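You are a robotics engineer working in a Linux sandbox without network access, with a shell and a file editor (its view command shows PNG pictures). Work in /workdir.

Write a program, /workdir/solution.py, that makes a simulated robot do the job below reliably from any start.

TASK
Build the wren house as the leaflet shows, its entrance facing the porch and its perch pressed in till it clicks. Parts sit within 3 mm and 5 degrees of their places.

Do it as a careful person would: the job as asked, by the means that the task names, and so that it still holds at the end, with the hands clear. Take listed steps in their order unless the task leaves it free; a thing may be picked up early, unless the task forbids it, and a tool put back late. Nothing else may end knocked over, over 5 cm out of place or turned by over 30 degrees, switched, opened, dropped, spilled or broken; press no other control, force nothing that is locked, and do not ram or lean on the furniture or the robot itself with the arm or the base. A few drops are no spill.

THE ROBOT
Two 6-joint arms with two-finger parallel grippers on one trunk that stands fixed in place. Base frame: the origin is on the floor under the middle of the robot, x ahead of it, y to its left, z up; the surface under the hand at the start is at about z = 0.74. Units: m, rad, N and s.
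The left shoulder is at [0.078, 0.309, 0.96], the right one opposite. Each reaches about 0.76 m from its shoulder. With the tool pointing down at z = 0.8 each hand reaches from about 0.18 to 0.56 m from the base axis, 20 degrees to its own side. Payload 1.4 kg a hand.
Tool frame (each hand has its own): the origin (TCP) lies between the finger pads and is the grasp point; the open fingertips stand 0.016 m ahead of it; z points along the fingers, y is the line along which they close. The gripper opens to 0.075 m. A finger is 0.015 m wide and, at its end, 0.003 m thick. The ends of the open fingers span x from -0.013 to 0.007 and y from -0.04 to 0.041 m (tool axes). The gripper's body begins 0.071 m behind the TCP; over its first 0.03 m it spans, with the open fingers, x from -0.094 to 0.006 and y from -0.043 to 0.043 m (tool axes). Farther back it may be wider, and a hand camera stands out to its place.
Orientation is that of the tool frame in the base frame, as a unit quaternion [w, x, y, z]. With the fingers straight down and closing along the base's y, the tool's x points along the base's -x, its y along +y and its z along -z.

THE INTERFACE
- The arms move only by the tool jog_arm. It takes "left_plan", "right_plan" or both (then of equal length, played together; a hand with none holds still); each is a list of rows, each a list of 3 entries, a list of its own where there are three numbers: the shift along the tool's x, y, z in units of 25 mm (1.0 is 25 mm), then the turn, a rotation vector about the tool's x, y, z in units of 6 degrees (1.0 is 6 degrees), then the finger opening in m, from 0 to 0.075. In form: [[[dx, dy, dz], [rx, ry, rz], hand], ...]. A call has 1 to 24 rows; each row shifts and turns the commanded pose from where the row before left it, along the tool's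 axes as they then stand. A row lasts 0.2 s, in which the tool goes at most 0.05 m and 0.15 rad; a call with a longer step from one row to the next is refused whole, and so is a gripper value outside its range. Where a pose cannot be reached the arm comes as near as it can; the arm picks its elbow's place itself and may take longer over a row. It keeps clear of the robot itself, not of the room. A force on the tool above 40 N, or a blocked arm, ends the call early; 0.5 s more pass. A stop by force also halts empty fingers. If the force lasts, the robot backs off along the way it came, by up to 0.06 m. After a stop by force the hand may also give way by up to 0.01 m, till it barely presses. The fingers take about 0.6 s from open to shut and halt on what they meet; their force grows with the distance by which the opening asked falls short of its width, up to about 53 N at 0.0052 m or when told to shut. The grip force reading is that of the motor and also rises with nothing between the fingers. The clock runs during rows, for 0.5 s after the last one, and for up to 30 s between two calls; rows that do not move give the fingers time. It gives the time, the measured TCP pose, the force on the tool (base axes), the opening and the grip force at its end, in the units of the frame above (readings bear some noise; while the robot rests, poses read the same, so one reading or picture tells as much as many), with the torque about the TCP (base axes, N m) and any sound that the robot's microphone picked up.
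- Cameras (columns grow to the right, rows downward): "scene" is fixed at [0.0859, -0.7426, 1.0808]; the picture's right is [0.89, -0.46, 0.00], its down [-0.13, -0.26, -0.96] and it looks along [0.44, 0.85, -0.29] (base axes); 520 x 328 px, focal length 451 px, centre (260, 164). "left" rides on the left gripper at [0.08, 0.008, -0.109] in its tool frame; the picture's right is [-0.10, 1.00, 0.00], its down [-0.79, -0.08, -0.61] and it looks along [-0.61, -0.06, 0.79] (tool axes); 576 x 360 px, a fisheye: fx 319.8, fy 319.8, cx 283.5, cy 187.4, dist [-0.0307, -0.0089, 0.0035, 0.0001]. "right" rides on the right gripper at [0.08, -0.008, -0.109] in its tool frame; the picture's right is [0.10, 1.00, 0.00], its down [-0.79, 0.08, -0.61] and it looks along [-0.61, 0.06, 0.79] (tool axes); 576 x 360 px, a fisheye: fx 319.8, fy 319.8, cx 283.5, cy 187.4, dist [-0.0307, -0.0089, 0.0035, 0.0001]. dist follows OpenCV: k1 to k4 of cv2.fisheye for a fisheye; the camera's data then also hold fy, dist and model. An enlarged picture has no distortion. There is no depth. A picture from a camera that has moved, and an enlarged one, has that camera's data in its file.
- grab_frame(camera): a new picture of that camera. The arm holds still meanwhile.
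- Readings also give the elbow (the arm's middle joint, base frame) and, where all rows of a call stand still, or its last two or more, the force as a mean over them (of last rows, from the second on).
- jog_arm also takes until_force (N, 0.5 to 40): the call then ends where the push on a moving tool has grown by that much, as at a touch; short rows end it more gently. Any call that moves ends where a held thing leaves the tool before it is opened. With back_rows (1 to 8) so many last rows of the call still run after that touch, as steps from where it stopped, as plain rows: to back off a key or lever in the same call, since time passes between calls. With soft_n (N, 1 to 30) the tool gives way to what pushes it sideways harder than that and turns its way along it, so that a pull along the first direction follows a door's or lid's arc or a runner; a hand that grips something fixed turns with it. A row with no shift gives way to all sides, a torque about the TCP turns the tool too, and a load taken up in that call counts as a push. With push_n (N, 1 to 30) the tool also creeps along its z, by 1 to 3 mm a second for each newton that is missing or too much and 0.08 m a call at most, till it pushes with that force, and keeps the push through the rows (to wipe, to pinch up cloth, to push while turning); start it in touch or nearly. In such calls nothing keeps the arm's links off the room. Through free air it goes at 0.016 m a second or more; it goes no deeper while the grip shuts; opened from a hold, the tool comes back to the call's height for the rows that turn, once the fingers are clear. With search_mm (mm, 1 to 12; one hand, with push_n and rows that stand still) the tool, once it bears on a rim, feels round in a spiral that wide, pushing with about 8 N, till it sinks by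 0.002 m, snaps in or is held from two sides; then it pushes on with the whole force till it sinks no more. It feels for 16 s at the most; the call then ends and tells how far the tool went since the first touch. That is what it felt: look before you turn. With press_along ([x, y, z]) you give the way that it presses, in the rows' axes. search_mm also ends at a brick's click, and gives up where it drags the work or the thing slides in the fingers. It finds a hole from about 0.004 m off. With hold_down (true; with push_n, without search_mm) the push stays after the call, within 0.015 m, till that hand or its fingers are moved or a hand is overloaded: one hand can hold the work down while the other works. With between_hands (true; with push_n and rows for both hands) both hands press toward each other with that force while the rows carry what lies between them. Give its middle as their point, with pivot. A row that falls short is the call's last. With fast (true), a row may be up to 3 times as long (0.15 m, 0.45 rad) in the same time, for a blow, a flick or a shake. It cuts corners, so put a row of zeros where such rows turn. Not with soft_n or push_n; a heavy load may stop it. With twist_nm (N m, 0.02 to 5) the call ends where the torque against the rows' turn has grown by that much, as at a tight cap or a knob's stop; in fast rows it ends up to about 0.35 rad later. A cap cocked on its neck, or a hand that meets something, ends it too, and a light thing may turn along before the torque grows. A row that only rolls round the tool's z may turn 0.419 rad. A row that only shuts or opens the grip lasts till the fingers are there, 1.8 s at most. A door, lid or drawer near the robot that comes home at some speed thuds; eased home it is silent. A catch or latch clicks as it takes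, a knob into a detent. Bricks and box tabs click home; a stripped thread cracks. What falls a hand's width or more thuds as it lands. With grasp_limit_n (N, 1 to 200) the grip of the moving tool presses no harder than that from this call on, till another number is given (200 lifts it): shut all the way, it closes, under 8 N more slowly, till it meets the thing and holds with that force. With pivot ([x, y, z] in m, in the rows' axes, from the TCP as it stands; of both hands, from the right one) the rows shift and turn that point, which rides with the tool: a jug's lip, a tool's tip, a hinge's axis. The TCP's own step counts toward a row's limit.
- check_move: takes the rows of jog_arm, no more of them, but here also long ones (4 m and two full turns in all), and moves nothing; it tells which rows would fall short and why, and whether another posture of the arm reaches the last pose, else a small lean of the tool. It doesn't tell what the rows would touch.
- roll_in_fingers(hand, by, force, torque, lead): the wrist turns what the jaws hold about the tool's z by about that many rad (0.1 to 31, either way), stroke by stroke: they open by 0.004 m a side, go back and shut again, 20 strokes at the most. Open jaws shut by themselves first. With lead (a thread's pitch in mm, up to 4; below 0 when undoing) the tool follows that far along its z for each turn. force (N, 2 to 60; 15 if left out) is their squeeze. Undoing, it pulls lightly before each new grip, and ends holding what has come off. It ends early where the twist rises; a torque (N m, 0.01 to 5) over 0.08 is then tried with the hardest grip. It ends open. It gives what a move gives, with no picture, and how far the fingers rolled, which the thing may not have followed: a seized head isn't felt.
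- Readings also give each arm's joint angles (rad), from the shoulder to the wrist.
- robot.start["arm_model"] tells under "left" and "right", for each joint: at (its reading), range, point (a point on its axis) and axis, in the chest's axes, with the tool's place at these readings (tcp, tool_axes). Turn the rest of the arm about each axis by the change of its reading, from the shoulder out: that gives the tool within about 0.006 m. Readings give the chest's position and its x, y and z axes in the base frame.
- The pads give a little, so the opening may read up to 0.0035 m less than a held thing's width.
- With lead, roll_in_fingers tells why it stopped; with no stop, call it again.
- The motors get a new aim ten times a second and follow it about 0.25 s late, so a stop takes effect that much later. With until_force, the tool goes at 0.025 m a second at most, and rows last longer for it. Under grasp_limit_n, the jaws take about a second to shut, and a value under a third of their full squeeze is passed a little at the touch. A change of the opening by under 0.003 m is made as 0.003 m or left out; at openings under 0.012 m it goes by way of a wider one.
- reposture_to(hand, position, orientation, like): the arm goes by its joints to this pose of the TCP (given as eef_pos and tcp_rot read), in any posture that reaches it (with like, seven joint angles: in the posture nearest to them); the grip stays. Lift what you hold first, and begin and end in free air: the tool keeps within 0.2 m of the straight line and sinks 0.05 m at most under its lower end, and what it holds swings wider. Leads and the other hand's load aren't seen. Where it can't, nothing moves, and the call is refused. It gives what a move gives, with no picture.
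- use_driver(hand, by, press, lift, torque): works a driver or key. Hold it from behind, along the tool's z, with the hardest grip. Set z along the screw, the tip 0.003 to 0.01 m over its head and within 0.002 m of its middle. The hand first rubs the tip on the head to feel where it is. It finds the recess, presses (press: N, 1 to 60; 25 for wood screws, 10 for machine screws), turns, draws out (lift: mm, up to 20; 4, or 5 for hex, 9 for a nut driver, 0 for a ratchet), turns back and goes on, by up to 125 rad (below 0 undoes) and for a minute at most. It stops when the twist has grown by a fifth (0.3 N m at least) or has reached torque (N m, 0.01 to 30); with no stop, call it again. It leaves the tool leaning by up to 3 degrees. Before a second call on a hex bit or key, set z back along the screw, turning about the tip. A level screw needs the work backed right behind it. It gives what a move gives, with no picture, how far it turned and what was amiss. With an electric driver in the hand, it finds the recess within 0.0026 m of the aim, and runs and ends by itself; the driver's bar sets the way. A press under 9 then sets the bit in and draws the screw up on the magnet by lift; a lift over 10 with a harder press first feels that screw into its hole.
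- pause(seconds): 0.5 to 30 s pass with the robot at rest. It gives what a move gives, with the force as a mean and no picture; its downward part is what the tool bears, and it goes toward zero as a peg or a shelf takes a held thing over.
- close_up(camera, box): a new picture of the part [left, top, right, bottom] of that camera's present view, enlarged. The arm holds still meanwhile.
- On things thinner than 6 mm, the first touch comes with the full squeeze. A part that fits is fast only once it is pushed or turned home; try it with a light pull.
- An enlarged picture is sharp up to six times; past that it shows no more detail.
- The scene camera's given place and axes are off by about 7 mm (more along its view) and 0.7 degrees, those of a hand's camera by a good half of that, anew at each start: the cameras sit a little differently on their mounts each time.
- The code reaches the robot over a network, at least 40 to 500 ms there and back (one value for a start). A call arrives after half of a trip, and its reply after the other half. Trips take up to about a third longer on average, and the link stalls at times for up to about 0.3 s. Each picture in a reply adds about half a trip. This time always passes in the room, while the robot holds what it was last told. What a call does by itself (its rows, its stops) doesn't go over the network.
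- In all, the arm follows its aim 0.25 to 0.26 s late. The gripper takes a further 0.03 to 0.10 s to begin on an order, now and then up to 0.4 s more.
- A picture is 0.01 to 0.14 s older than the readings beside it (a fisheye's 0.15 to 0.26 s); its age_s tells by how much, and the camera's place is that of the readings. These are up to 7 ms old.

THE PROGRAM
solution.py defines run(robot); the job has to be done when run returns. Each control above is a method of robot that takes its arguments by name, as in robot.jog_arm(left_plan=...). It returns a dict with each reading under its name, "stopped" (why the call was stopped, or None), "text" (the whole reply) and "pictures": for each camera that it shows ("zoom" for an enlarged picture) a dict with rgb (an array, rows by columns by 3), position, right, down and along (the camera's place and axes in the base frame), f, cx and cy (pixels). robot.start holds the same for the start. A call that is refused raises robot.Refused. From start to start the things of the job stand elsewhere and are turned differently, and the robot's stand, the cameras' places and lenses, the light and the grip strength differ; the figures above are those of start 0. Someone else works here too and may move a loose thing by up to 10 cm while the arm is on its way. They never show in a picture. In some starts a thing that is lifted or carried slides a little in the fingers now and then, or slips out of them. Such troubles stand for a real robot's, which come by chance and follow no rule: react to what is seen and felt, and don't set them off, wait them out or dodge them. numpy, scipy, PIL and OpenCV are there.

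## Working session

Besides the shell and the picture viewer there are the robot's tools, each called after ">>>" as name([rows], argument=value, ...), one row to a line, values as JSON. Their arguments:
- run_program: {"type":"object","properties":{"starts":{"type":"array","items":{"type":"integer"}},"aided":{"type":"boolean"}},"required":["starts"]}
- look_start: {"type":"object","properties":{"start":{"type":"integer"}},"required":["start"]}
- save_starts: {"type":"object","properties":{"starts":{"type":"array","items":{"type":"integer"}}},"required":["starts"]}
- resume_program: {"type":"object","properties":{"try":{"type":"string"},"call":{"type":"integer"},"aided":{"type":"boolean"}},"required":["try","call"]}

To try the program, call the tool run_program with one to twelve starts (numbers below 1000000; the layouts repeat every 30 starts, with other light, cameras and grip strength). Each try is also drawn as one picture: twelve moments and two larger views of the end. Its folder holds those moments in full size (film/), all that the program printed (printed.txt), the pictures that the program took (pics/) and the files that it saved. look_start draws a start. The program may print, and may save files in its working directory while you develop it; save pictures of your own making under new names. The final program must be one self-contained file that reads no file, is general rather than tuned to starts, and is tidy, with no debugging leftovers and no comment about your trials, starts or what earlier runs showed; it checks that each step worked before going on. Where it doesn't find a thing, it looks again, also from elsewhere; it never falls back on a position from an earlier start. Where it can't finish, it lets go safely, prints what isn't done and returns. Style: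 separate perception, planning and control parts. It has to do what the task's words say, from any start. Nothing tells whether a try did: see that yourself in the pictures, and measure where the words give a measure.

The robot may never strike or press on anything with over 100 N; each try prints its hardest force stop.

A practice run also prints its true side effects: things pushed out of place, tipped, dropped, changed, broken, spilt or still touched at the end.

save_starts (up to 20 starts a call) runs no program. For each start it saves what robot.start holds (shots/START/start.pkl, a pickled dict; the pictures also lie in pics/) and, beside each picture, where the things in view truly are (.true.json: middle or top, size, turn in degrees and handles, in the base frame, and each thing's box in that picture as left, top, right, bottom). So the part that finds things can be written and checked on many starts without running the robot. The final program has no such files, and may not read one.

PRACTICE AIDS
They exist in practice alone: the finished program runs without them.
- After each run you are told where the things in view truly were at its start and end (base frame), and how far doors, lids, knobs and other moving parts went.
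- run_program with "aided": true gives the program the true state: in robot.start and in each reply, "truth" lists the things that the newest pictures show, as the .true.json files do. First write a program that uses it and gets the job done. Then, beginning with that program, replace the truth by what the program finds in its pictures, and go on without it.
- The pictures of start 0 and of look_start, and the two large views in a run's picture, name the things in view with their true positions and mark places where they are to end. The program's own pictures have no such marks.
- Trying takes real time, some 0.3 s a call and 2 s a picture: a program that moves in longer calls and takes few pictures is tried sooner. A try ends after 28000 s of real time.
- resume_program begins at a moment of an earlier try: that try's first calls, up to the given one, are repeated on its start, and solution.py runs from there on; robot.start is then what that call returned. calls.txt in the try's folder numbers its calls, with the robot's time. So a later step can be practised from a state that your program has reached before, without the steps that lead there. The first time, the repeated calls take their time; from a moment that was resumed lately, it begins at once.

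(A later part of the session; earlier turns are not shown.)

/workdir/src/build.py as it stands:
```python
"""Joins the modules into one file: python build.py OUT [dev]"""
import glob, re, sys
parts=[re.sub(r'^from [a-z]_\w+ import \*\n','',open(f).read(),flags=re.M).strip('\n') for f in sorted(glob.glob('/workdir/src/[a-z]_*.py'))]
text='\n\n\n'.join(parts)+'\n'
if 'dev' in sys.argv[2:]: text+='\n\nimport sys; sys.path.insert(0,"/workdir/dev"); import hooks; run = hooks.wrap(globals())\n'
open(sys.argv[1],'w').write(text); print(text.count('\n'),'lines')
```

```bash
cd /workdir/src; python build.py ../solution.py dev; cat b_parts.py; cat a_geometry.py
```

```text
2226 lines
from a_geometry import *

# ======================================================================================================================
# Models of the kit and of the hand, drawn in mm
# ======================================================================================================================

COLOURS = ["orange", "red", "cream", "teal", "wood", "grey"]
SHARP, SMOOTH, RIM = 0, 1, 2


def rect(x0, x1, y0, y1):
    return [(x0, y0), (x1, y0), (x1, y1), (x0, y1)]


class Shape:
    """A thing as convex solids, which hide and collide, and as points along its edges, which are seen."""

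    def __init__(self, name, colour):
        self.name, self.main_colour = name, colour
        self.solids, self.corners, self._rows = [], [], []

    def solid(self, points):
        points = np.asarray(points, float) * MM
        self.solids.append(np.unique(np.round(ConvexHull(points).equations, 6), axis=0))
        self.corners.append(points)

    def box(self, x0, x1, y0, y1, z0, z1):
        self.solid([(x, y, z) for x, y in rect(x0, x1, y0, y1) for z in (z0, z1)])
        return self

    def edge(self, a, b, n1, n2, colour=None, kind=SHARP, spacing=3.0):
        """The edge from a to b between the faces with the normals n1 and n2."""
        a, b = np.asarray(a, float), np.asarray(b, float)
        length = np.linalg.norm(b - a)
        count = max(1, round(length / spacing))
        for s in (np.arange(count) + 0.5) / count:
            self._rows.append(np.r_[(a + s * (b - a)) * MM, (b - a) / length, n1, n2, kind,
                                    COLOURS.index(colour or self.main_colour)])

    def prism(self, outline, lo, hi, axes, colour=None, skip=(), spacing=3.0):
        """outline runs anticlockwise in axes[0:2] and is drawn out along axes[2]. Faces in skip get no edges."""
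        order = ["xyz".index(c) for c in axes]

        def at(u, v, w):
            p = np.zeros(3)
            p[order] = u, v, w
            return p

        self.solid([at(u, v, w) for u, v in outline for w in (lo, hi)])
        sides = list(zip(outline, outline[1:] + outline[:1]))
        normals = [unit(at(b[1] - a[1], a[0] - b[0], 0)) for a, b in sides]
        for i, (a, b) in enumerate(sides):
            following = (i + 1) % len(sides)
            for name, w, sign in (("lo", lo, -1), ("hi", hi, 1)):
                if i not in skip and name not in skip:
                    self.edge(at(*a, w), at(*b, w), normals[i], at(0, 0, sign), colour, spacing=spacing)
            if i not in skip and following not in skip:
                self.edge(at(*b, lo), at(*b, hi), normals[i], normals[following], colour, spacing=0.4 * spacing)
        return self

    def rod(self, start, axis, profile, colour=None, spacing=1.5, sides=16):
        """A convex body of revolution; profile lists (distance along the axis, radius)."""
        axis = unit(axis)
        u = unit(np.cross(axis, [0, 1, 0] if abs(axis[1]) < 0.7 else [1, 0, 0]))
        v = np.cross(axis, u)

        def radial(k):
            return np.cos(2 * np.pi * k / sides) * u + np.sin(2 * np.pi * k / sides) * v

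        def at(i, k):
            return np.asarray(start, float) + profile[i][0] * axis + profile[i][1] * radial(k)

        def face(i, k):
            if i < 0 or i >= len(profile) - 1:
                return -axis if i < 0 else axis
            (s0, r0), (s1, r1) = profile[i], profile[i + 1]
            return unit((s1 - s0) * radial(k + 0.5) + (r0 - r1) * axis)

        self.solid([at(i, k) for i in range(len(profile)) for k in range(0, sides, 2)])
        for k in range(sides):
            for i in range(len(profile)):
                self.edge(at(i, k), at(i, k + 1), face(i - 1, k), face(i, k), colour, SMOOTH, spacing)
                if i + 1 < len(profile):
                    self.edge(at(i, k), at(i + 1, k), face(i, k - 1), face(i, k), colour, SMOOTH, spacing)
        return self

    def opening(self, loop, normal, spacing=2.0):
        """The rim of a slot in the face with this normal."""
        loop = np.asarray(loop, float)
        for a, b in zip(loop, np.roll(loop, -1, axis=0)):
            wall = unit(np.cross(normal, b - a))
            self.edge(a, b, normal, wall * np.sign(wall @ (loop.mean(0) - a)), None, RIM, spacing)

    def hole(self, centre, normal, radius, sides=16):
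        u = unit(np.cross(normal, [1, 0, 0]))
        a = 2 * np.pi * np.arange(sides)[:, None] / sides
        ring = np.cos(a) * u + np.sin(a) * np.cross(normal, u)
        self.opening(centre + radius / np.cos(np.pi / sides) * ring, normal, 3.0)

    def done(self):
        rows = np.array(self._rows).reshape(-1, 14)
        self.points, self.along, self.n1, self.n2 = (rows[:, i:i + 3] for i in (0, 3, 6, 9))
        self.kind, self.colour = rows[:, 12].astype(int), rows[:, 13].astype(int)
        every = np.vstack(self.corners)
        self.lo, self.hi = every.min(0), every.max(0)
        self.middle = (self.lo + self.hi) / 2
        self.radius = np.linalg.norm(every - self.middle, axis=1).max()
        self.skin = self.points[np.unique(np.round(self.points / (9 * MM)), axis=0, return_index=True)[1]]
        return self


SLOPE = 35.0
SLOPE_PEG = np.array([36.0, 95 + 19 * np.tan(np.radians(SLOPE))])
RIDGE = 95 + 43 * np.tan(np.radians(SLOPE))
TAB = 14.0
PERCH_HEIGHT = 36.0


def floor_shape():
    """The origin is on top, amid the four slots; the porch lies toward -y."""
    shape = Shape("floor", "orange").prism(rect(-75, 75, -100, 70), -18, 0, "xyz")
    for side in (-50, 50):
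        shape.opening([(x, side + y, 0) for x, y in rect(-28.5, 28.5, -5.5, 5.5)], (0, 0, 1))
        shape.opening([(side + x, y, 0) for x, y in rect(-5.5, 5.5, -20.5, 20.5)], (0, 0, 1))
    return shape.done()


def add_tab(shape, half):
    shape.prism([(1.5 - half, -TAB), (half - 1.5, -TAB), (half, 1.5 - TAB), (half, 0), (-half, 0), (-half, 1.5 - TAB)],
                -5, 5, "xzy", "wood", skip=(3,))


def gable_shape(entrance):
    """The origin is amid the lower edge; the entrance's ring faces -y."""
    shape = Shape("entrance gable" if entrance else "plain gable", "red")
    shape.prism([(-55, 0), (55, 0), (55, 95), (12, RIDGE), (-12, RIDGE), (-55, 95)], -5, 5, "xzy")
    add_tab(shape, 28)
    shape.rod((0, 0, RIDGE), (0, 0, 1), [(0, 3), (13, 3), (14, 2)], "wood")
    for side in (-1, 1):
        normal = (side * np.sin(np.radians(SLOPE)), 0, np.cos(np.radians(SLOPE)))
        shape.rod((side * SLOPE_PEG[0], 0, SLOPE_PEG[1]), normal, [(0, 3), (11, 3), (12, 2)], "wood")
    if entrance:
        shape.hole(np.array([0, -5, PERCH_HEIGHT]), (0, -1, 0), 3.7)
        shape.solid([(21 * np.cos(a), y, 75 + 21 * np.sin(a)) for a in np.arange(8) * np.pi / 4 for y in (-7, -5)])
    return shape.done()


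def wall_shape():
    shape = Shape("wall", "cream").prism(rect(-44, 44, 0, 91), -5, 5, "xzy")
    add_tab(shape, 20)
    return shape.done()


def panel_shape():
    """The origin is amid the underside; +x runs up the roof."""
    shape = Shape("roof panel", "teal").prism(rect(-39, 39, -76, 76), 0, 8, "xyz")
    shape.prism(rect(-39, 21, -7, 7), 8, 20, "xyz", skip=("lo",), spacing=2)
    for y in (-50, 50):
        shape.hole(np.array([11, y, 8]), (0, 0, 1), 3.8)
    return shape.done()


def beam_shape():
    shape = Shape("ridge beam", "orange").prism(rect(-23, 23, -80, 80), 10, 18, "xyz")
    shape.prism(rect(-9.5, 9.5, -79.5, 79.5), 0, 10, "xyz", skip=("hi",))
    for y in (-50, 50):
        shape.hole(np.array([0, y, 18]), (0, 0, 1), 3.85)
    return shape.done()


def perch_shape():
    """The origin is at the shoulder; the thin tip points along +x."""
    shape = Shape("perch", "wood").rod((0, 0, 0), (1, 0, 0), [(-36, 4.8), (-35.5, 5.6), (-34.3, 6), (0, 6)], spacing=1.0)
    return shape.rod((0, 0, 0), (1, 0, 0), [(0, 3.6), (7.5, 3.6), (9, 2.4)], spacing=0.7).done()


def tray_shape():
    """The origin is on top, amid the mat, whose edges are the ones looked for."""
    shape, corners = Shape("tray", "grey").box(-125, 125, -150, 150, -9, 0), [(x, y, 0) for x, y in rect(-120, 120, -145, 145)]
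    for a, b in zip(corners, corners[1:] + corners[:1]):
        shape.edge(a, b, (0, 0, 1), unit(np.add(a, b) - (0, 0, 9999)), spacing=6)
    return shape.done()


# A finger, from its tip to its root: z, the x of its back edge, and its thickness. Its front edge is at x = 6.
FINGER = np.array([(16, -5, 2.5), (12, -8.5, 3.1), (-8, -26.5, 6.6), (-14, -32, 7.9), (-25, -42, 12.3),
                   (-38, -61, 17.5), (-52, -82, 24.5), (-62, -95, 24.5)])


@lru_cache(maxsize=None)
def hand_shape(gap):
    """The hand, in the tool's frame, with the edges that its own camera sees."""
    shape = Shape("hand", "grey").box(-94, 8, -50, 50, -101, -60)
    for side in (-1, 1):
        def at(x, thickness, z):
            return x, side * (gap / MM / 2 + thickness), z

        shape.solid([at(x, t, z) for z, back, thick in FINGER for x in (back, 6) for t in (0, thick)])
        shape.edge(at(6, 2.92, 13), at(5.97, 6.64, -8), (1, 0, 0), (0, side, 3), spacing=1)
        shape.edge(at(6.46, 7.88, -14), at(6.85, 17.49, -38), (1, 0, 0), (0, side, 3), spacing=1)
        shape.edge(at(6, 0.7, 15.7), at(6, 1.9, 15.7), (1, 0, 0), (0, 0, 1), spacing=0.15)
    return shape.done()


FLOOR, PLAIN, ENTRANCE, WALL = floor_shape(), gable_shape(False), gable_shape(True), wall_shape()
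PANEL, BEAM, PERCH = panel_shape(), beam_shape(), perch_shape()
BOARDS = (PLAIN, ENTRANCE, WALL)
BLOCK = Shape("perch block", "wood").prism(rect(-20, 20, -20, 20), 0, 14, "xyz", spacing=2).done()
TRAY = tray_shape()
BORDER = Shape("tray's border", "wood").box(-127, 127, 143, 152, -9, 0).box(-127, 127, -152, -143, -9, 0)
BORDER.box(118, 127, -152, 152, -9, 0).box(-127, -118, -152, 152, -9, 0).done()
RACK = Shape("rack", "wood").prism(rect(-60, 60, -130, 130), -16, 0, "xyz", spacing=8).box(-100, 100, -150, 150, -25, -16).done()
LEAFLET = Shape("leaflet", "grey").prism([(0, 0), (3, 0), (155, 264), (152, 265)], -210, 210, "yzx", spacing=10).done()
WRIST = Shape("wrist", "grey").box(-86, -2, -42, 42, -260, -101).box(-2, 108, -27, 27, -138, -92).done()
FOREARM = Shape("forearm", "grey").box(-280, 40, -42, 42, -42, 42).done()
STAND = Shape("stand", "grey").box(-80, 160, -490, 490, 835, 892).box(-70, 15, -45, 45, 890, 1600).done()

BENCH, TRAY_TOP = 740.0, 749.0
FURNITURE = [(STAND, SAME), (Shape("bench", "grey").box(100, 1200, -1000, 1000, 600, BENCH).done(), SAME)]

# Where the boards stand in the rack, and the perch's block on the tray
RACK_SLOTS = [(WALL, shift(0, -105)), (WALL, shift(0, -35)), (ENTRANCE, shift(0, 40)), (PLAIN, shift(0, 110))]
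BLOCK_SPOT = shift(80, -105)

# How things lie on a level surface at z = 0; the first is the usual one
RESTS = {FLOOR: [shift(z=18)], PANEL: [SAME], BEAM: [SAME], PERCH: [shift(z=6), shift(z=14) @ turn("y", 90)],
         RACK: [shift(z=25)], TRAY: [shift(z=9)], LEAFLET: [SAME]}
RESTS.update({board: [SAME, shift(z=5) @ turn("x", 90), shift(z=5) @ turn("x", -90)] for board in BOARDS})

# Where the parts go, in the floor's frame
PLACES = {
    PLAIN: [shift(0, 50, 0)],
    WALL: [shift(x, 0, 0) @ turn("z", 90) for x in (-50, 50)],
    ENTRANCE: [shift(0, -50, 0)],
    PANEL: [turn("z", a) @ shift(-SLOPE_PEG[0], 0, SLOPE_PEG[1]) @ turn("y", -SLOPE) @ shift(-11) for a in (0, 180)],
    BEAM: [shift(0, 0, RIDGE)],
    PERCH: [shift(0, -55, PERCH_HEIGHT) @ turn("z", 90)],
}
LEAFLET_ORDER = [PLAIN, WALL, WALL, ENTRANCE, PANEL, PANEL, BEAM, PERCH]

# The turns after which a part looks and fits as before
HALF_TURN = np.array([SAME, turn("z", 180)])
LIKE_TURNS = {FLOOR: SAME[None], PLAIN: HALF_TURN, ENTRANCE: SAME[None], WALL: HALF_TURN, PANEL: SAME[None],
              BEAM: HALF_TURN, PERCH: np.array([turn("x", a) for a in range(0, 360, 15)])}

# The way in which a part goes into its place, in its own frame; how many mm of it are guided; the points that lead
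WAYS = {PLAIN: ((0, 0, -1), TAB, [(-28, 0, -TAB), (28, 0, -TAB)]), WALL: ((0, 0, -1), TAB, [(-20, 0, -TAB), (20, 0, -TAB)]),
        PANEL: ((0, 0, -1), 12.0, [(11, -50, 0), (11, 50, 0)]), BEAM: ((0, 0, -1), 14.0, [(0, -50, 0), (0, 50, 0)]),
        PERCH: ((1, 0, 0), 9.0, [(9, 0, 0)])}
WAYS[ENTRANCE] = WAYS[PLAIN]

# Boards that go in close beside others come down this much nearer to the porch
ASIDE = {WALL: shift(y=-9), ENTRANCE: shift(y=-9)}


def drawn_out(shape, mm):
    """The pose of a part that is drawn so many mm out of its place, in the frame of that place."""
    return shift(*-mm * np.array(WAYS[shape][0]))
from functools import lru_cache
from itertools import permutations

import cv2
import numpy as np
from scipy.ndimage import gaussian_filter1d
from scipy.sparse.csgraph import dijkstra
from scipy.spatial import ConvexHull
from scipy.spatial.distance import cdist
from scipy.spatial.transform import Rotation

# ======================================================================================================================
# Geometry. Poses are 4 x 4 matrices in metres; a twist is a shift followed by a rotation vector.
# ======================================================================================================================

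MM = 0.001
HANDS = ("left", "right")
OTHER = {"left": "right", "right": "left"}
SAME = np.eye(4)


def unit(v):
    v = np.asarray(v, float)
    return v / np.linalg.norm(v, axis=-1, keepdims=True)


def pose(R=None, p=None):
    T = np.eye(4)
    if R is not None:
        T[:3, :3] = R
    if p is not None:
        T[:3, 3] = p
    return T


def shift(x=0.0, y=0.0, z=0.0):
    """A shift, given in mm."""
    return pose(None, (x * MM, y * MM, z * MM))


def turn(axis, degrees):
    return pose(spin("xyz".index(axis), np.radians(degrees)))


def spin(axis, angles):
    """Rotation matrices about the axis 0, 1 or 2, for an angle or an array of them."""
    c, s = np.cos(angles), np.sin(angles)
    i, j = (axis + 1) % 3, (axis + 2) % 3
    R = np.zeros(np.shape(angles) + (3, 3))
    R[..., axis, axis], R[..., i, i], R[..., j, j], R[..., j, i], R[..., i, j] = 1, c, c, s, -s
    return R


def rot(v):
    """The rotation matrix of a rotation vector."""
    angle = float(np.sqrt(v[0] * v[0] + v[1] * v[1] + v[2] * v[2]))
    if angle < 1e-12:
        return np.eye(3)
    x, y, z = v[0] / angle, v[1] / angle, v[2] / angle
    K = np.array([[0, -z, y], [z, 0, -x], [-y, x, 0]])
    return np.eye(3) + np.sin(angle) * K + (1 - np.cos(angle)) * K @ K


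def rotvec(R):
    w = np.array([R[2, 1] - R[1, 2], R[0, 2] - R[2, 0], R[1, 0] - R[0, 1]]) / 2
    s, c = np.linalg.norm(w), (R[0, 0] + R[1, 1] + R[2, 2] - 1) / 2
    if c < -0.95:
        return Rotation.from_matrix(R[:3, :3]).as_rotvec()
    return w if s < 1e-9 else w * np.arctan2(s, c) / s


def twist(x):
    return pose(rot(x[3:]), x[:3])


def twist_of(T):
    return np.r_[T[:3, 3], rotvec(T)]


def inv(T):
    return np.linalg.inv(T)


def apply(T, points):
    return np.asarray(points, float) @ np.swapaxes(T[..., :3, :3], -1, -2) + (T[:3, 3] if T.ndim == 2 else T[..., None, :3, 3])


def apart(A, B):
    """How many mm and degrees lie between two poses."""
    x = twist_of(inv(A) @ B)
    return np.linalg.norm(x[:3]) / MM, np.degrees(np.linalg.norm(x[3:]))


def between(A, B, count):
    """So many poses along the straight way from A to B, the last of them B."""
    x = twist_of(inv(A) @ B)
    return np.array([A @ twist(x * k / count) for k in range(1, count + 1)])


def doubt(mm, degrees):
    """The covariance of a pose that is known to so many mm and degrees (one figure, or one for each axis)."""
    return np.diag(np.r_[np.broadcast_to(mm, 3) * MM, np.radians(np.broadcast_to(degrees, 3))] ** 2.0)


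def carry_over(T):
    """The matrix that turns a small twist of a frame into the twist of the frame at T in it."""
    R, p = T[:3, :3].T, T[:3, 3]
    return np.block([[R, R @ np.cross(np.eye(3), p).T], [np.zeros((3, 3)), R]])


DOWN = turn("y", 180)
```

>>> run_program(starts=[91,92,93,94,95,103])

```text
start 91: the program ran to its end; ended at 454 s after 277 calls; force stops 0; side effects: none; picture: runs/021_start91/film.png
truly, at the start (base frame, m): wren house floor middle [0.454, -0.018, 0.749], turned 101.0 degrees; plain gable middle [0.495, 0.239, 0.828], turned -100.0 degrees; entrance gable middle [0.426, 0.251, 0.828], turned -100.0 degrees; wren house wall middle [0.352, 0.264, 0.803], turned -100.0 degrees; roof panel middle [0.451, -0.229, 0.759], turned -95.0 degrees; wren house wall middle [0.283, 0.277, 0.803], turned -100.0 degrees; roof panel middle [0.481, -0.355, 0.759], turned -116.0 degrees; ridge beam middle [0.295, -0.24, 0.758], turned -5.0 degrees; perch middle [0.347, -0.282, 0.755], turned 144.0 degrees; roof parts board middle [0.391, -0.283, 0.751], turned -95.0 degrees; slotted wall board middle [0.387, 0.258, 0.752], turned -100.0 degrees
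truly, at the end (base frame, m): wren house floor middle [0.352, 0.018, 0.749], turned 150.0 degrees; plain gable middle [0.32, -0.038, 0.821], turned 150.0 degrees; entrance gable middle [0.369, 0.048, 0.821], turned 150.0 degrees; wren house wall middle [0.388, -0.02, 0.796], turned 60.0 degrees; roof panel middle [0.389, -0.02, 0.868], turned -30.0 degrees; wren house wall middle [0.301, 0.03, 0.796], turned 60.0 degrees; roof panel middle [0.3, 0.031, 0.868], turned 150.0 degrees; ridge beam middle [0.344, 0.006, 0.892], turned -29.0 degrees; perch middle [0.378, 0.065, 0.794], turned 153.0 degrees; roof parts board middle [0.391, -0.283, 0.751], turned -95.0 degrees; slotted wall board middle [0.387, 0.258, 0.752], turned -100.0 degrees
the roof panel lies otherwise than it seemed

start 92: the program ran to its end; ended at 451 s after 269 calls; force stops 0; side effects: wren roof0 is still touched; picture: runs/021_start92/film.png
truly, at the start (base frame, m): wren house floor middle [0.368, 0.057, 0.749], turned 31.0 degrees; plain gable middle [0.448, 0.349, 0.828], turned -82.0 degrees; entrance gable middle [0.379, 0.34, 0.828], turned -82.0 degrees; wren house wall middle [0.305, 0.329, 0.803], turned -82.0 degrees; roof panel middle [0.374, -0.161, 0.759], turned 82.0 degrees; wren house wall middle [0.235, 0.319, 0.803], turned -82.0 degrees; roof panel middle [0.409, -0.286, 0.759], turned -106.0 degrees; ridge beam middle [0.244, -0.185, 0.758], turned -1.0 degrees; perch middle [0.237, -0.3, 0.776], turned 89.0 degrees; roof parts board middle [0.343, -0.222, 0.751], turned -91.0 degrees; slotted wall board middle [0.339, 0.334, 0.752], turned -82.0 degrees; wren house leaflet middle [0.652, -0.03, 0.873], turned -78.0 degrees
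truly, at the end (base frame, m): wren house floor middle [0.368, 0.057, 0.749], turned 31.0 degrees; plain gable middle [0.335, 0.113, 0.821], turned -149.0 degrees; entrance gable middle [0.386, 0.027, 0.821], turned 30.0 degrees; wren house wall middle [0.317, 0.045, 0.796], turned -59.0 degrees; roof panel middle [0.249, 0.4, 0.986], turned 89.0 degrees; wren house wall middle [0.404, 0.096, 0.796], turned -59.0 degrees; roof panel middle [0.316, 0.044, 0.868], turned -149.0 degrees; ridge beam middle [0.244, -0.185, 0.758], turned -1.0 degrees; perch middle [0.237, -0.3, 0.776], turned 89.0 degrees; slotted wall board middle [0.339, 0.334, 0.752], turned -82.0 degrees; roof parts board middle [0.343, -0.222, 0.751], turned -91.0 degrees
the floor is not where it was
the floor is not where it was
the floor is not where it was
the floor is not to be found
the floor is not where it was
the floor is not where it was

start 93: the program ran to its end; ended at 212 s after 111 calls; force stops 0; side effects: wren back is still touched; picture: runs/021_start93/film.png
truly, at the start (base frame, m): wren house floor middle [0.53, 0.018, 0.749], turned 85.0 degrees; plain gable middle [0.602, 0.29, 0.828], turned -90.0 degrees; entrance gable middle [0.532, 0.29, 0.828], turned -90.0 degrees; wren house wall middle [0.457, 0.29, 0.803], turned -90.0 degrees; roof panel middle [0.533, -0.181, 0.759], turned -10.0 degrees; wren house wall middle [0.387, 0.29, 0.803], turned -90.0 degrees; roof panel middle [0.515, -0.367, 0.759], turned -63.0 degrees; ridge beam middle [0.395, -0.249, 0.758], turned -1.0 degrees; perch middle [0.462, -0.187, 0.755], turned -44.0 degrees; slotted wall board middle [0.492, 0.29, 0.752], turned -90.0 degrees; roof parts board middle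 [0.494, -0.286, 0.751], turned -91.0 degrees
truly, at the end (base frame, m): wren house floor middle [0.438, 0.051, 0.749], turned 147.0 degrees; plain gable middle [0.22, 0.4, 0.933], turned -92.0 degrees; entrance gable middle [0.532, 0.29, 0.828], turned -90.0 degrees; wren house wall middle [0.457, 0.29, 0.803], turned -90.0 degrees; roof panel middle [0.533, -0.181, 0.759], turned -10.0 degrees; wren house wall middle [0.387, 0.29, 0.803], turned -90.0 degrees; roof panel middle [0.515, -0.367, 0.759], turned -63.0 degrees; ridge beam middle [0.395, -0.249, 0.758], turned -1.0 degrees; perch middle [0.462, -0.187, 0.755], turned -44.0 degrees; slotted wall board middle [0.492, 0.29, 0.752], turned -90.0 degrees; roof parts board middle [0.494, -0.286, 0.751], turned -91.0 degrees
the floor is not where it was
the floor is not where it was
the floor is not where it was
the floor is not where it was
the floor is not where it was
the floor is not where it was

start 94: the program ran to its end; ended at 433 s after 288 calls; force stops 0; side effects: none; picture: runs/021_start94/film.png
truly, at the start (base frame, m): wren house floor middle [0.37, 0.094, 0.749], turned 137.0 degrees; plain gable middle [0.447, 0.341, 0.828], turned -97.0 degrees; entrance gable middle [0.377, 0.35, 0.828], turned -97.0 degrees; wren house wall middle [0.303, 0.359, 0.803], turned -97.0 degrees; roof panel middle [0.397, -0.111, 0.759], turned -90.0 degrees; wren house wall middle [0.233, 0.368, 0.803], turned -97.0 degrees; roof panel middle [0.383, -0.263, 0.759], turned -5.0 degrees; ridge beam middle [0.242, -0.135, 0.758], turned 0.0 degrees; perch middle [0.267, -0.264, 0.755], turned -23.0 degrees; roof parts board middle [0.342, -0.17, 0.751], turned -90.0 degrees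; slotted wall board middle [0.338, 0.355, 0.752], turned -97.0 degrees; wren house leaflet middle [0.666, 0.144, 0.873], turned -85.0 degrees
truly, at the end (base frame, m): wren house floor middle [0.374, 0.089, 0.749], turned 163.0 degrees; plain gable middle [0.355, 0.028, 0.821], turned 163.0 degrees; entrance gable middle [0.385, 0.123, 0.821], turned 163.0 degrees; roof panel middle [0.321, 0.09, 0.868], turned 163.0 degrees; roof panel middle [0.419, 0.06, 0.868], turned -17.0 degrees; ridge beam middle [0.37, 0.076, 0.892], turned -17.0 degrees; perch middle [0.39, 0.141, 0.794], turned 163.0 degrees; slotted wall board middle [0.338, 0.355, 0.752], turned -97.0 degrees; roof parts board middle [0.342, -0.17, 0.751], turned -90.0 degrees

start 95: the program ran to its end; ended at 506 s after 305 calls; force stops 0; side effects: none; picture: runs/021_start95/film.png
truly, at the start (base frame, m): wren house floor middle [0.295, 0.151, 0.749], turned 150.0 degrees; plain gable middle [0.452, 0.39, 0.828], turned -90.0 degrees; entrance gable middle [0.382, 0.39, 0.828], turned -90.0 degrees; wren house wall middle [0.307, 0.39, 0.803], turned -90.0 degrees; roof panel middle [0.343, -0.08, 0.759], turned 14.0 degrees; wren house wall middle [0.237, 0.39, 0.803], turned -90.0 degrees; roof panel middle [0.427, -0.259, 0.759], turned -54.0 degrees; ridge beam middle [0.244, -0.138, 0.758], turned 1.0 degrees; perch middle [0.278, -0.278, 0.755], turned 85.0 degrees; slotted wall board middle [0.342, 0.39, 0.752], turned -90.0 degrees; roof parts board middle [0.345, -0.17, 0.751], turned -89.0 degrees
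truly, at the end (base frame, m): wren house floor middle [0.322, 0.142, 0.749], turned 46.0 degrees; plain gable middle [0.276, 0.187, 0.821], turned 46.0 degrees; entrance gable middle [0.347, 0.118, 0.821], turned 46.0 degrees; roof panel middle [0.347, 0.189, 0.868], turned 46.0 degrees; wren house wall middle [0.276, 0.116, 0.796], turned 136.0 degrees; roof panel middle [0.276, 0.115, 0.868], turned -134.0 degrees; ridge beam middle [0.311, 0.152, 0.892], turned 46.0 degrees; perch middle [0.361, 0.105, 0.794], turned -134.0 degrees; slotted wall board middle [0.342, 0.39, 0.752], turned -90.0 degrees; roof parts board middle [0.345, -0.17, 0.751], turned -89.0 degrees

start 103: the program ran to its end; ended at 456 s after 274 calls; force stops 0; side effects: none; picture: runs/021_start103/film.png
truly, at the start (base frame, m): wren house floor middle [0.306, 0.092, 0.749], turned 50.0 degrees; plain gable middle [0.447, 0.375, 0.828], turned -93.0 degrees; entrance gable middle [0.377, 0.379, 0.828], turned -93.0 degrees; wren house wall middle [0.302, 0.384, 0.803], turned -93.0 degrees; roof panel middle [0.393, -0.119, 0.759], turned 57.0 degrees; wren house wall middle [0.232, 0.388, 0.803], turned -93.0 degrees; roof panel middle [0.419, -0.306, 0.759], turned 68.0 degrees; ridge beam middle [0.234, -0.128, 0.758], turned 172.0 degrees; perch middle [0.267, -0.302, 0.755], turned 58.0 degrees; slotted wall board middle [0.337, 0.382, 0.752], turned -93.0 degrees; roof parts board middle [0.338, -0.206, 0.751], turned -94.0 degrees
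truly, at the end (base frame, m): wren house floor middle [0.326, 0.061, 0.749], turned 32.0 degrees; plain gable middle [0.293, 0.116, 0.821], turned -148.0 degrees; entrance gable middle [0.345, 0.032, 0.821], turned 32.0 degrees; wren house wall middle [0.361, 0.1, 0.796], turned 122.0 degrees; roof panel middle [0.363, 0.101, 0.868], turned 32.0 degrees; wren house wall middle [0.276, 0.048, 0.796], turned 122.0 degrees; roof panel middle [0.275, 0.047, 0.868], turned -148.0 degrees; ridge beam middle [0.319, 0.074, 0.892], turned -149.0 degrees; perch middle [0.355, 0.016, 0.794], turned -149.0 degrees; slotted wall board middle [0.337, 0.382, 0.752], turned -93.0 degrees; roof parts board middle [0.338, -0.206, 0.751], turned -94.0 degrees
```

```bash
cd /workdir/dev; python s.py 021 0; cat ../src/c_vision.py
```

```text
021_start103  pla(0.3,0.1) wal(0.5,0.5) wal(0.3,0.3) ent(0.2,0.2) roo(0.8,0.2) roo(1.7,0.6) ridx2(0.7,0.2) <snap> per(0.9,0.1) | 450.9 #273 WITHDRAW
021_start91  pla(0.3,0.2) wal(0.3,0.0) wal(0.3,0.2) ent(0.2,0.0)
  214.5 #131 TAKE !! the roof panel lies otherwise than it seemed
   roo(0.8,0.3) roo(1.0,0.1) rid(0.5,0.3) laydown <snap> per(0.3,0.9) | 448.0 #276 WITHDRAW
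021_start92  plax2(0.6,0.1) walx2(0.5,0.3) walx2(1.0,0.4) ent(0.4,0.4) roo(0.5,0.6)
  274.2 #173 DELIVER !! the floor is not where it was
  
  305.3 #190 DELIVER !! the floor is not where it was
  
  334.4 #206 DELIVER !! the floor is not where it was
  
  342.4 #210 FIND !! the floor is not to be found
  
  404.6 #245 DELIVER !! the floor is not where it was
  
  436.3 #263 DELIVER !! the floor is not where it was | 449.9 #269 WITHDRAW
021_start93 
  64.1 #40 DELIVER !! the floor is not where it was
  
  95.2 #54 DELIVER !! the floor is not where it was
  
  132.5 #70 DELIVER !! the floor is not where it was
  
  159.1 #83 DELIVER !! the floor is not where it was
  
  179.3 #94 DELIVER !! the floor is not where it was
  
  198.7 #105 DELIVER !! the floor is not where it was | 210.8 #111 WITHDRAW
021_start94  pla(0.4,0.2) wal(0.6,0.2) wal(0.2,0.2) ent(0.5,0.1) roo(0.7,0.1) roo(1.2,0.5) rid(0.7,0.4) laydown <snap> per(0.6,0.4) | 426.6 #287 WITHDRAW
021_start95  pla(1.1,0.5) wal(0.7,0.2) wal(0.2,0.1) ent(0.6,0.1) roo(0.9,0.3) roo(0.9,0.0) rid(0.6,0.2) <snap> perx4(0.8,1.0) | 499.3 #304 WITHDRAW
from b_parts import *

# ======================================================================================================================
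# Perception: finding the models in pictures
# ======================================================================================================================

# Colours, as lines with a width in the plane (log R/G, log B/G), once the bench top has been balanced to BENCH_HUE
BENCH_HUE = np.array([-0.17, -0.19])
HUES = {"orange": ((0.45, -0.36), (0.74, -0.80), 0.085), "red": ((0.80, -0.07), (1.40, -0.30), 0.13),
        "cream": ((0.03, -0.17), (0.14, -0.33), 0.06), "teal": ((-0.50, -0.02), (-1.30, -0.05), 0.10),
        "wood": ((0.22, -0.36), (0.50, -0.78), 0.065), "grey": ((0.0, 0.03), (0.15, -0.11), 0.06)}


def hue_of(rgb):
    logs = np.log(rgb + 6.0)
    return logs[..., [0, 2]] - logs[..., 1:2]


def colour_cast(pictures):
    """How far the colour of the green bench top lies off its usual one in these pictures."""
    rgb = np.vstack([cv2.blur(p["rgb"].astype(np.float32), (3, 3))[::2, ::2].reshape(-1, 3) for p in pictures])
    hue = hue_of(rgb[rgb.max(1) > 45])
    a, b = hue.T
    green = (a < -0.03) & (a > -0.45) & (a + b < -0.24) & (a + b > -0.48)
    return np.median(hue[green], axis=0) - BENCH_HUE if green.sum() > 500 else np.zeros(2)


def camera_of(picture):
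    axes = np.array([picture["right"], picture["down"], picture["along"]]).T
    return pose(Rotation.from_matrix(axes).as_matrix(), picture["position"])


class View:
    """One picture of a hand's camera, taken at the joint angles q with the fingers gap apart.

    camera and tool are the poses of these two in the base frame, as far as they are known.
    """

    def __init__(self, picture, cast, hand, q, gap):
        self.rgb = picture["rgb"].astype(np.float32)
        self.size = np.array(self.rgb.shape[1::-1])
        self.f = np.array([picture["f"], picture.get("fy", picture["f"])], float)
        self.dist = picture["dist"] if picture.get("model") == "fisheye" else None
        self.centre = np.array([picture["cx"], picture["cy"]], float) - 0.5
        self.hue = hue_of(cv2.GaussianBlur(self.rgb, (0, 0), 0.8)) - np.float32(cast)
        self.hand, self.q, self.fingers = hand, q, hand_shape(round(gap, 4))
        self.camera, self.tool, self._maps = SAME, None, {}

    def own_hand(self):
        return [] if self.tool is None else [(self.fingers, self.tool)]

    def _bend(self, angle):
        k, a2 = self.dist, angle * angle
        return angle * (1 + a2 * (k[0] + a2 * (k[1] + a2 * (k[2] + a2 * k[3]))))

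    def project(self, P):
        """The pixels of points given in the camera's frame."""
        if self.dist is None:
            return P[..., :2] / np.maximum(P[..., 2:], 1e-3) * self.f + self.centre
        r = np.hypot(P[..., 0], P[..., 1]) + 1e-9
        return P[..., :2] * (self._bend(np.minimum(np.arctan2(r, P[..., 2]), 1.5)) / r)[..., None] * self.f + self.centre

    def rays(self, pixels):
        m = (np.asarray(pixels, float) - self.centre) / self.f
        if self.dist is None:
            return unit(np.c_[m, np.ones(len(m))])
        r = np.linalg.norm(m, axis=1, keepdims=True) + 1e-12
        angle = r.copy()
        for _ in range(6):
            angle += r - self._bend(angle)
        return np.c_[m / r * np.sin(angle), np.cos(angle)]

    def inside(self, pixels, margin=3):
        return ((pixels > margin) & (pixels < self.size - 1 - margin)).all(-1)

    def likeness(self, colour):
        """For each pixel, from 0 to 1, how well it has that colour."""
        if colour not in self._maps:
            a, b, width = HUES[colour]
            d = np.subtract(b, a, dtype=np.float32)
            u, v = self.hue[..., 0] - np.float32(a[0]), self.hue[..., 1] - np.float32(a[1])
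            s = np.clip((u * d[0] + v * d[1]) / (d @ d), 0, 1)
            self._maps[colour] = np.exp(-((u - s * d[0]) ** 2 + (v - s * d[1]) ** 2) / np.float32(2 * width ** 2))
        return self._maps[colour]

    def covered(self, bodies):
        """A picture that is 1 where these bodies, a list of (shape, pose), appear."""
        mask = np.zeros(self.rgb.shape[:2], np.float32)
        for shape, T in bodies:
            for corners in shape.corners:
                P = apply(inv(self.camera) @ T, corners)
                if P[:, 2].min() > 0.005:
                    pixels = np.clip(self.project(P), -5000, 5000).astype(np.int32)
                    cv2.fillConvexPoly(mask, cv2.convexHull(pixels), 1)
        return cv2.dilate(mask, np.ones((5, 5)))

    def filling(self, shape, T, known):
        """How much of where a shape at T would appear has its colour, without being one of the known bodies."""
        inside = cv2.erode(self.covered([(shape, T)]), np.ones((7, 7))) * (1 - self.covered(self.own_hand()))
        return (inside * (self.likeness(shape.main_colour) > 0.3) * (1 - self.covered(known))).sum() / (inside.sum() + 1)


def sample(image, pixels):
    return cv2.remap(image, pixels.astype(np.float32), None, cv2.INTER_LINEAR, borderMode=cv2.BORDER_REPLICATE)


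def hidden(P, bodies, slack=0.0008):
    """Which of the points P lie behind one of the bodies, all in the camera's frame."""
    reach = np.linalg.norm(P, axis=1)
    rays = P / reach[:, None]
    out = np.zeros(len(P), bool)
    for shape, T in bodies:
        middle = apply(T, shape.middle)
        near = np.flatnonzero(~out & (middle @ middle - (rays @ middle) ** 2 < shape.radius ** 2))
        if not len(near):
            continue
        eye, local = -T[:3, 3] @ T[:3, :3], rays[near] @ T[:3, :3]
        for planes in shape.solids:
            rate = local @ planes[:, :3].T
            rate[np.abs(rate) < 1e-9] = 1e-9
            t = -(planes[:, :3] @ eye + planes[:, 3]) / rate
            enter = np.where(rate < 0, t, 0.0).max(1)
            leave = np.minimum(np.where(rate > 0, t, np.inf).min(1), reach[near])
            out[near[leave - enter > slack]] = True
    return out


def placed(group, T):
    return [(shape, T @ S) for shape, S in group]


class Outline:
    """The edge points of a group, a list of (shape, pose), that a view should show when the group stands at T."""

    def __init__(self, view, group, T, others=(), whole=False):
        self.view, self.to_camera = view, inv(view.camera)
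        T = self.to_camera @ T
        bodies, rows = placed(group, T), []
        for (shape, S), (_, W) in zip(group, bodies):
            sight = unit(-W[:3, 3] @ W[:3, :3] - shape.points)
            f1, f2 = (shape.n1 * sight).sum(1), (shape.n2 * sight).sum(1)
            front, back = np.maximum(f1, f2), np.minimum(f1, f2)
            crease = (shape.kind == SHARP) & (back > 0)
            keep = np.where(shape.kind == RIM, f1 > 0.25, (front > 0) & ((back <= 0) | (crease & (back > 0.1))))
            outward = np.where(shape.kind[:, None] == RIM, shape.n2, shape.n1 + shape.n2)
            rows.append(np.c_[apply(S, shape.points), shape.along @ S[:3, :3].T, outward @ S[:3, :3].T,
                              shape.kind, crease, shape.colour][keep])
        rows = np.vstack(rows)
        P = apply(T, rows[:, :3])
        keep = (P[:, 2] > 0.02) & (whole | view.inside(view.project(P)))
        keep[keep] = ~hidden(P[keep], bodies + placed([*others, *([] if whole else view.own_hand())], self.to_camera))
        rays = unit(P) @ T[:3, :3]
        across = np.cross(rays, rows[:, 3:6])
        keep &= np.linalg.norm(across, axis=1) > 0.2
        rows, P, across = rows[keep], P[keep], unit(across[keep])
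        self.points, self.pixels = rows[:, :3], view.project(P)
        self.across = across * np.where((across * rows[:, 6:9]).sum(1) < 0, -1, 1)[:, None]
        step, out = (view.project(P + 1e-4 * v @ T[:3, :3].T) - self.pixels for v in (rows[:, 3:6], self.across))
        normal = unit(step[:, ::-1] * [1, -1] + 1e-12)
        self.normal = normal * np.where((out * normal).sum(1) < 0, -1, 1)[:, None]
        self.per_mm = view.f[0] * MM / np.linalg.norm(P, axis=1)
        self.rim, self.crease, self.colour = rows[:, 9] == RIM, rows[:, 10] > 0, rows[:, 11].astype(int)

    def __len__(self):
        return len(self.points)

    def likeness(self, pixels, rows=slice(None)):
        """How well the pixels, a row of them for each point, have that point's colour."""
        out = np.zeros(pixels.shape[:2], np.float32)
        for colour in np.unique(self.colour[rows]):
            mine = self.colour[rows] == colour
            out[mine] = sample(self.view.likeness(COLOURS[colour]), pixels[mine])
        return out

    def silhouette(self, count):
        """The indices of about so many points on the outer contour."""
        rows = np.flatnonzero(~self.crease & ~self.rim)
        return rows[::max(1, len(rows) // count)]

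    def find_edges(self, reach):
        """Finds, across each point, the three likeliest edges: their offsets in pixels and their merits."""
        pad = 7
        s = np.arange(-2 * reach - pad, 2 * reach + pad + 1) * 0.5
        line = self.pixels[:, None] + s[None, :, None] * self.normal[:, None]
        side = self.normal[:, None, ::-1] * [1, -1]
        rgb = sum(sample(self.view.rgb, line + k * side) for k in (-1.0, 0.0, 1.0)) / 3
        slope = np.linalg.norm(gaussian_filter1d(rgb, 1.4, axis=1, order=1), axis=2) * 2
        strength = slope / (gaussian_filter1d(rgb.max(2), 6, axis=1) + 25)
        self.lit = rgb[:, len(s) // 2 - 4].max(1) > 32
        like = self.likeness(line)
        inner = np.maximum(np.roll(like, 4, 1), np.roll(like, 7, 1))
        outer = np.minimum(np.roll(like, -4, 1), np.roll(like, -7, 1))
        fits = np.where(self.crease[:, None], 0.6 * np.minimum(inner, outer),
                        inner * np.where(self.rim[:, None], 1.0, 1 - 0.75 * outer))
        merit = fits * strength / (strength + 0.04) * (strength > 0.012)
        before, after = np.roll(slope, 1, 1), np.roll(slope, -1, 1)
        merit[(slope < before) | (slope <= after) | ~self.view.inside(line, 1)] = 0
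        merit[:, :pad] = merit[:, -pad:] = 0
        offsets = s + 0.25 * (before - after) / np.minimum(before - 2 * slope + after, -1e-6)
        best = np.argsort(-merit, axis=1)[:, :3]
        self.merit = np.take_along_axis(merit, best, 1)
        self.offsets = np.where(self.merit > 0.02, np.take_along_axis(offsets, best, 1), 1e3)

    def match(self, T, scale):
        """Misses against the best edges, in units of their scatter, and their weights; their slopes by a twist of T
        and by the usual swelling of a contour in a picture."""
        T = self.to_camera @ T
        P = apply(T, self.points)
        pixels = self.view.project(P)
        scatter = np.maximum(scale, np.hypot(0.9, 0.3 * self.per_mm))[:, None]
        slopes = np.stack([((self.view.project(P + 1e-5 * axis) - pixels) * self.normal).sum(1) / 1e-5
                           for axis in T[:3, :3].T], 1) / scatter
        misses = (self.offsets - ((pixels - self.pixels) * self.normal).sum(1)[:, None]) / scatter
        weights = self.merit / (1 + misses ** 2) ** 2
        pick = np.argmax(weights, 1)[:, None]
        swelling = ~self.crease * np.hypot(0.35, 0.15 * self.per_mm) / scatter[:, 0]
        return (np.take_along_axis(misses, pick, 1)[:, 0], np.take_along_axis(weights, pick, 1)[:, 0],
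                np.c_[slopes, np.cross(self.points, slopes), swelling])

    def promise(self):
        """About the information that a fit of this outline would give."""
        J = np.c_[self.across / MM, np.cross(self.points, self.across) / MM, 0.25 * ~self.crease]
        return without_swelling(J.T * np.where(self.crease, 0.2, 1.0) @ J)[:6, :6]


def without_swelling(normal):
    """Takes the unknown swelling, the seventh unknown, out of normal equations."""
    return normal - np.outer(normal[:, 6], normal[6]) / (normal[6, 6] + 1)


class Fit:
    """The pose near a guess at which the edges of a group lie best on those in the views.

    share is the part of its visible contour that was found, and count the number of points; information and pull
    are the curvature and the slope of the evidence there, by a twist of the pose.
    """

    TRUST = 0.4

    def __init__(self, views, group, guess, covariance, others=(), reach=14, prior=None):
        prior, stiffness = guess if prior is None else prior, np.linalg.inv(covariance)
        self.pose, self.outlines, self.count, self.share = guess, [], 0, 0.0
        self.information, self.pull = np.zeros((6, 6)), np.zeros(6)
        for reach in [r for r in (24, 14, 7) if r <= reach] + [4, 3]:
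            self.outlines = [o for o in (Outline(view, group, self.pose, others) for view in views) if len(o)]
            if not self.outlines:
                return
            for outline in self.outlines:
                outline.find_edges(reach)
            for scale in np.geomspace(0.7, 0.3, 4) * reach:
                self._weigh(scale)
                strain = stiffness @ twist_of(inv(prior) @ self.pose)
                self.pose = self.pose @ twist(np.linalg.solve(self.information + stiffness, self.pull - strain))
        miss, weight = self._weigh(0)
        found = (np.abs(miss) < 1.3) & (weight > 0.03)
        contour = np.concatenate([~o.crease for o in self.outlines]) & (found | np.concatenate([o.lit for o in self.outlines]))
        self.count, self.share = int(found[contour].sum()), float(found[contour].sum() / max(1, contour.sum()))

    def _weigh(self, scale):
        miss, weight, J = (np.concatenate(x) for x in zip(*(o.match(self.pose, scale) for o in self.outlines)))
        normal = without_swelling(J.T * weight * self.TRUST @ np.c_[J, miss])
        self.information, self.pull = normal[:6, :6], normal[:6, 7]
        return miss, weight

    @property
    def merit(self):
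        """Grows with the points found and falls with those missed."""
        return self.count * (1 - 1.5 * (1 / max(self.share, 0.01) - 1))


def align_by_colour(view, group, T, degrees, others=()):
    """Turns a group about the camera, by up to so many degrees, till its contour has its colour just inside."""
    outline = Outline(view, group, T, others)
    rows = outline.silhouette(250)
    if len(rows) < 20:
        return T
    rays = unit(apply(outline.to_camera @ T, outline.points[rows]))
    middle = unit(rays.mean(0))
    u = unit(np.cross(middle, [0, 1, 0]))
    grid = np.radians(np.linspace(-degrees, degrees, 29))
    turns = np.array([a * u + b * np.cross(middle, u) for a in grid for b in grid])
    pixels = view.project(rays[:, None] + np.cross(turns[None], rays[:, None]))
    depth = (grid[1] - grid[0]) * view.f[0] * outline.normal[rows, None]
    score = sum(outline.likeness(pixels - k * depth, rows) - outline.likeness(pixels + k * depth, rows) for k in (0.8, 1.6))
    score = (score * view.inside(pixels)).mean(0) - 0.1 * (turns ** 2).sum(1) / grid[-1] ** 2
    return view.camera @ pose(rot(turns[np.argmax(score)])) @ outline.to_camera @ T


def coloured_spots(view, colour, height, step, known):
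    """The cells of a level grid at that height which the view shows in this colour, but for the known bodies."""
    mask = (view.likeness(colour) > 0.45) & (view.covered(known + view.own_hand()) == 0)
    rows, columns = np.nonzero(cv2.dilate(cv2.erode(mask.astype(np.uint8), np.ones((5, 5))), np.ones((13, 13))))
    rays = view.rays(np.c_[columns, rows]) @ view.camera[:3, :3].T
    reach = (height - view.camera[2, 3]) / np.minimum(rays[:, 2], -1e-6)
    spots = (view.camera[:3, 3] + reach[:, None] * rays)[(reach > 0) & (reach < 0.62)]
    spots = spots[(spots[:, 0] > 0.13) & (spots[:, 0] < 0.9) & (np.abs(spots[:, 1]) < 0.7), :2]
    return np.unique(np.round(spots / step), axis=0) * step


def guess_poses(views, group, rest, spots, headings, step, count, known):
    """The likeliest poses of a group that lies as rest does, with rest's origin at one of the spots.

    A pose is judged by the colours just inside and just outside of its contour, but where the known bodies are.
    """
    open_parts = [1 - view.covered(known + view.own_hand()) for view in views]
    tiles = np.floor(spots / max(0.13, 12 * step))
    rated = []
    for tile in np.unique(tiles, axis=0):
        mine = np.c_[spots, np.zeros(len(spots))][(tiles == tile).all(1)]
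        middle = mine.mean(0)
        for heading in headings:
            T = pose(None, middle) @ turn("z", heading) @ rest
            score = np.zeros(len(mine))
            for view, open_part in zip(views, open_parts):
                outline = Outline(view, group, T, whole=True)
                rows = outline.silhouette(45)
                if len(rows) < 10:
                    continue
                moves = (mine - middle) @ outline.to_camera[:3, :3].T
                inner, outer = (view.project(apply(outline.to_camera @ T, outline.points[rows] + k * step *
                                                   outline.across[rows])[:, None] + moves) for k in (-1.1, 1.1))
                seen = view.inside(inner) * view.inside(outer) * sample(open_part, inner) * sample(open_part, outer)
                score += (seen * (outline.likeness(inner, rows) - outline.likeness(outer, rows) - 0.25)).mean(0)
            rated += [(score[k], pose(None, mine[k] - middle) @ T) for k in np.argsort(-score)[:2]]
    best = []
    for score, T in sorted(rated, key=lambda row: -row[0]):
        if score > 0.06 and len(best) < count and all(max(apart(T, other)[0] * MM / step / 3, apart(T, other)[1] / 25) > 1
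                                                      for other in best):
            best.append(T)
    return best
```

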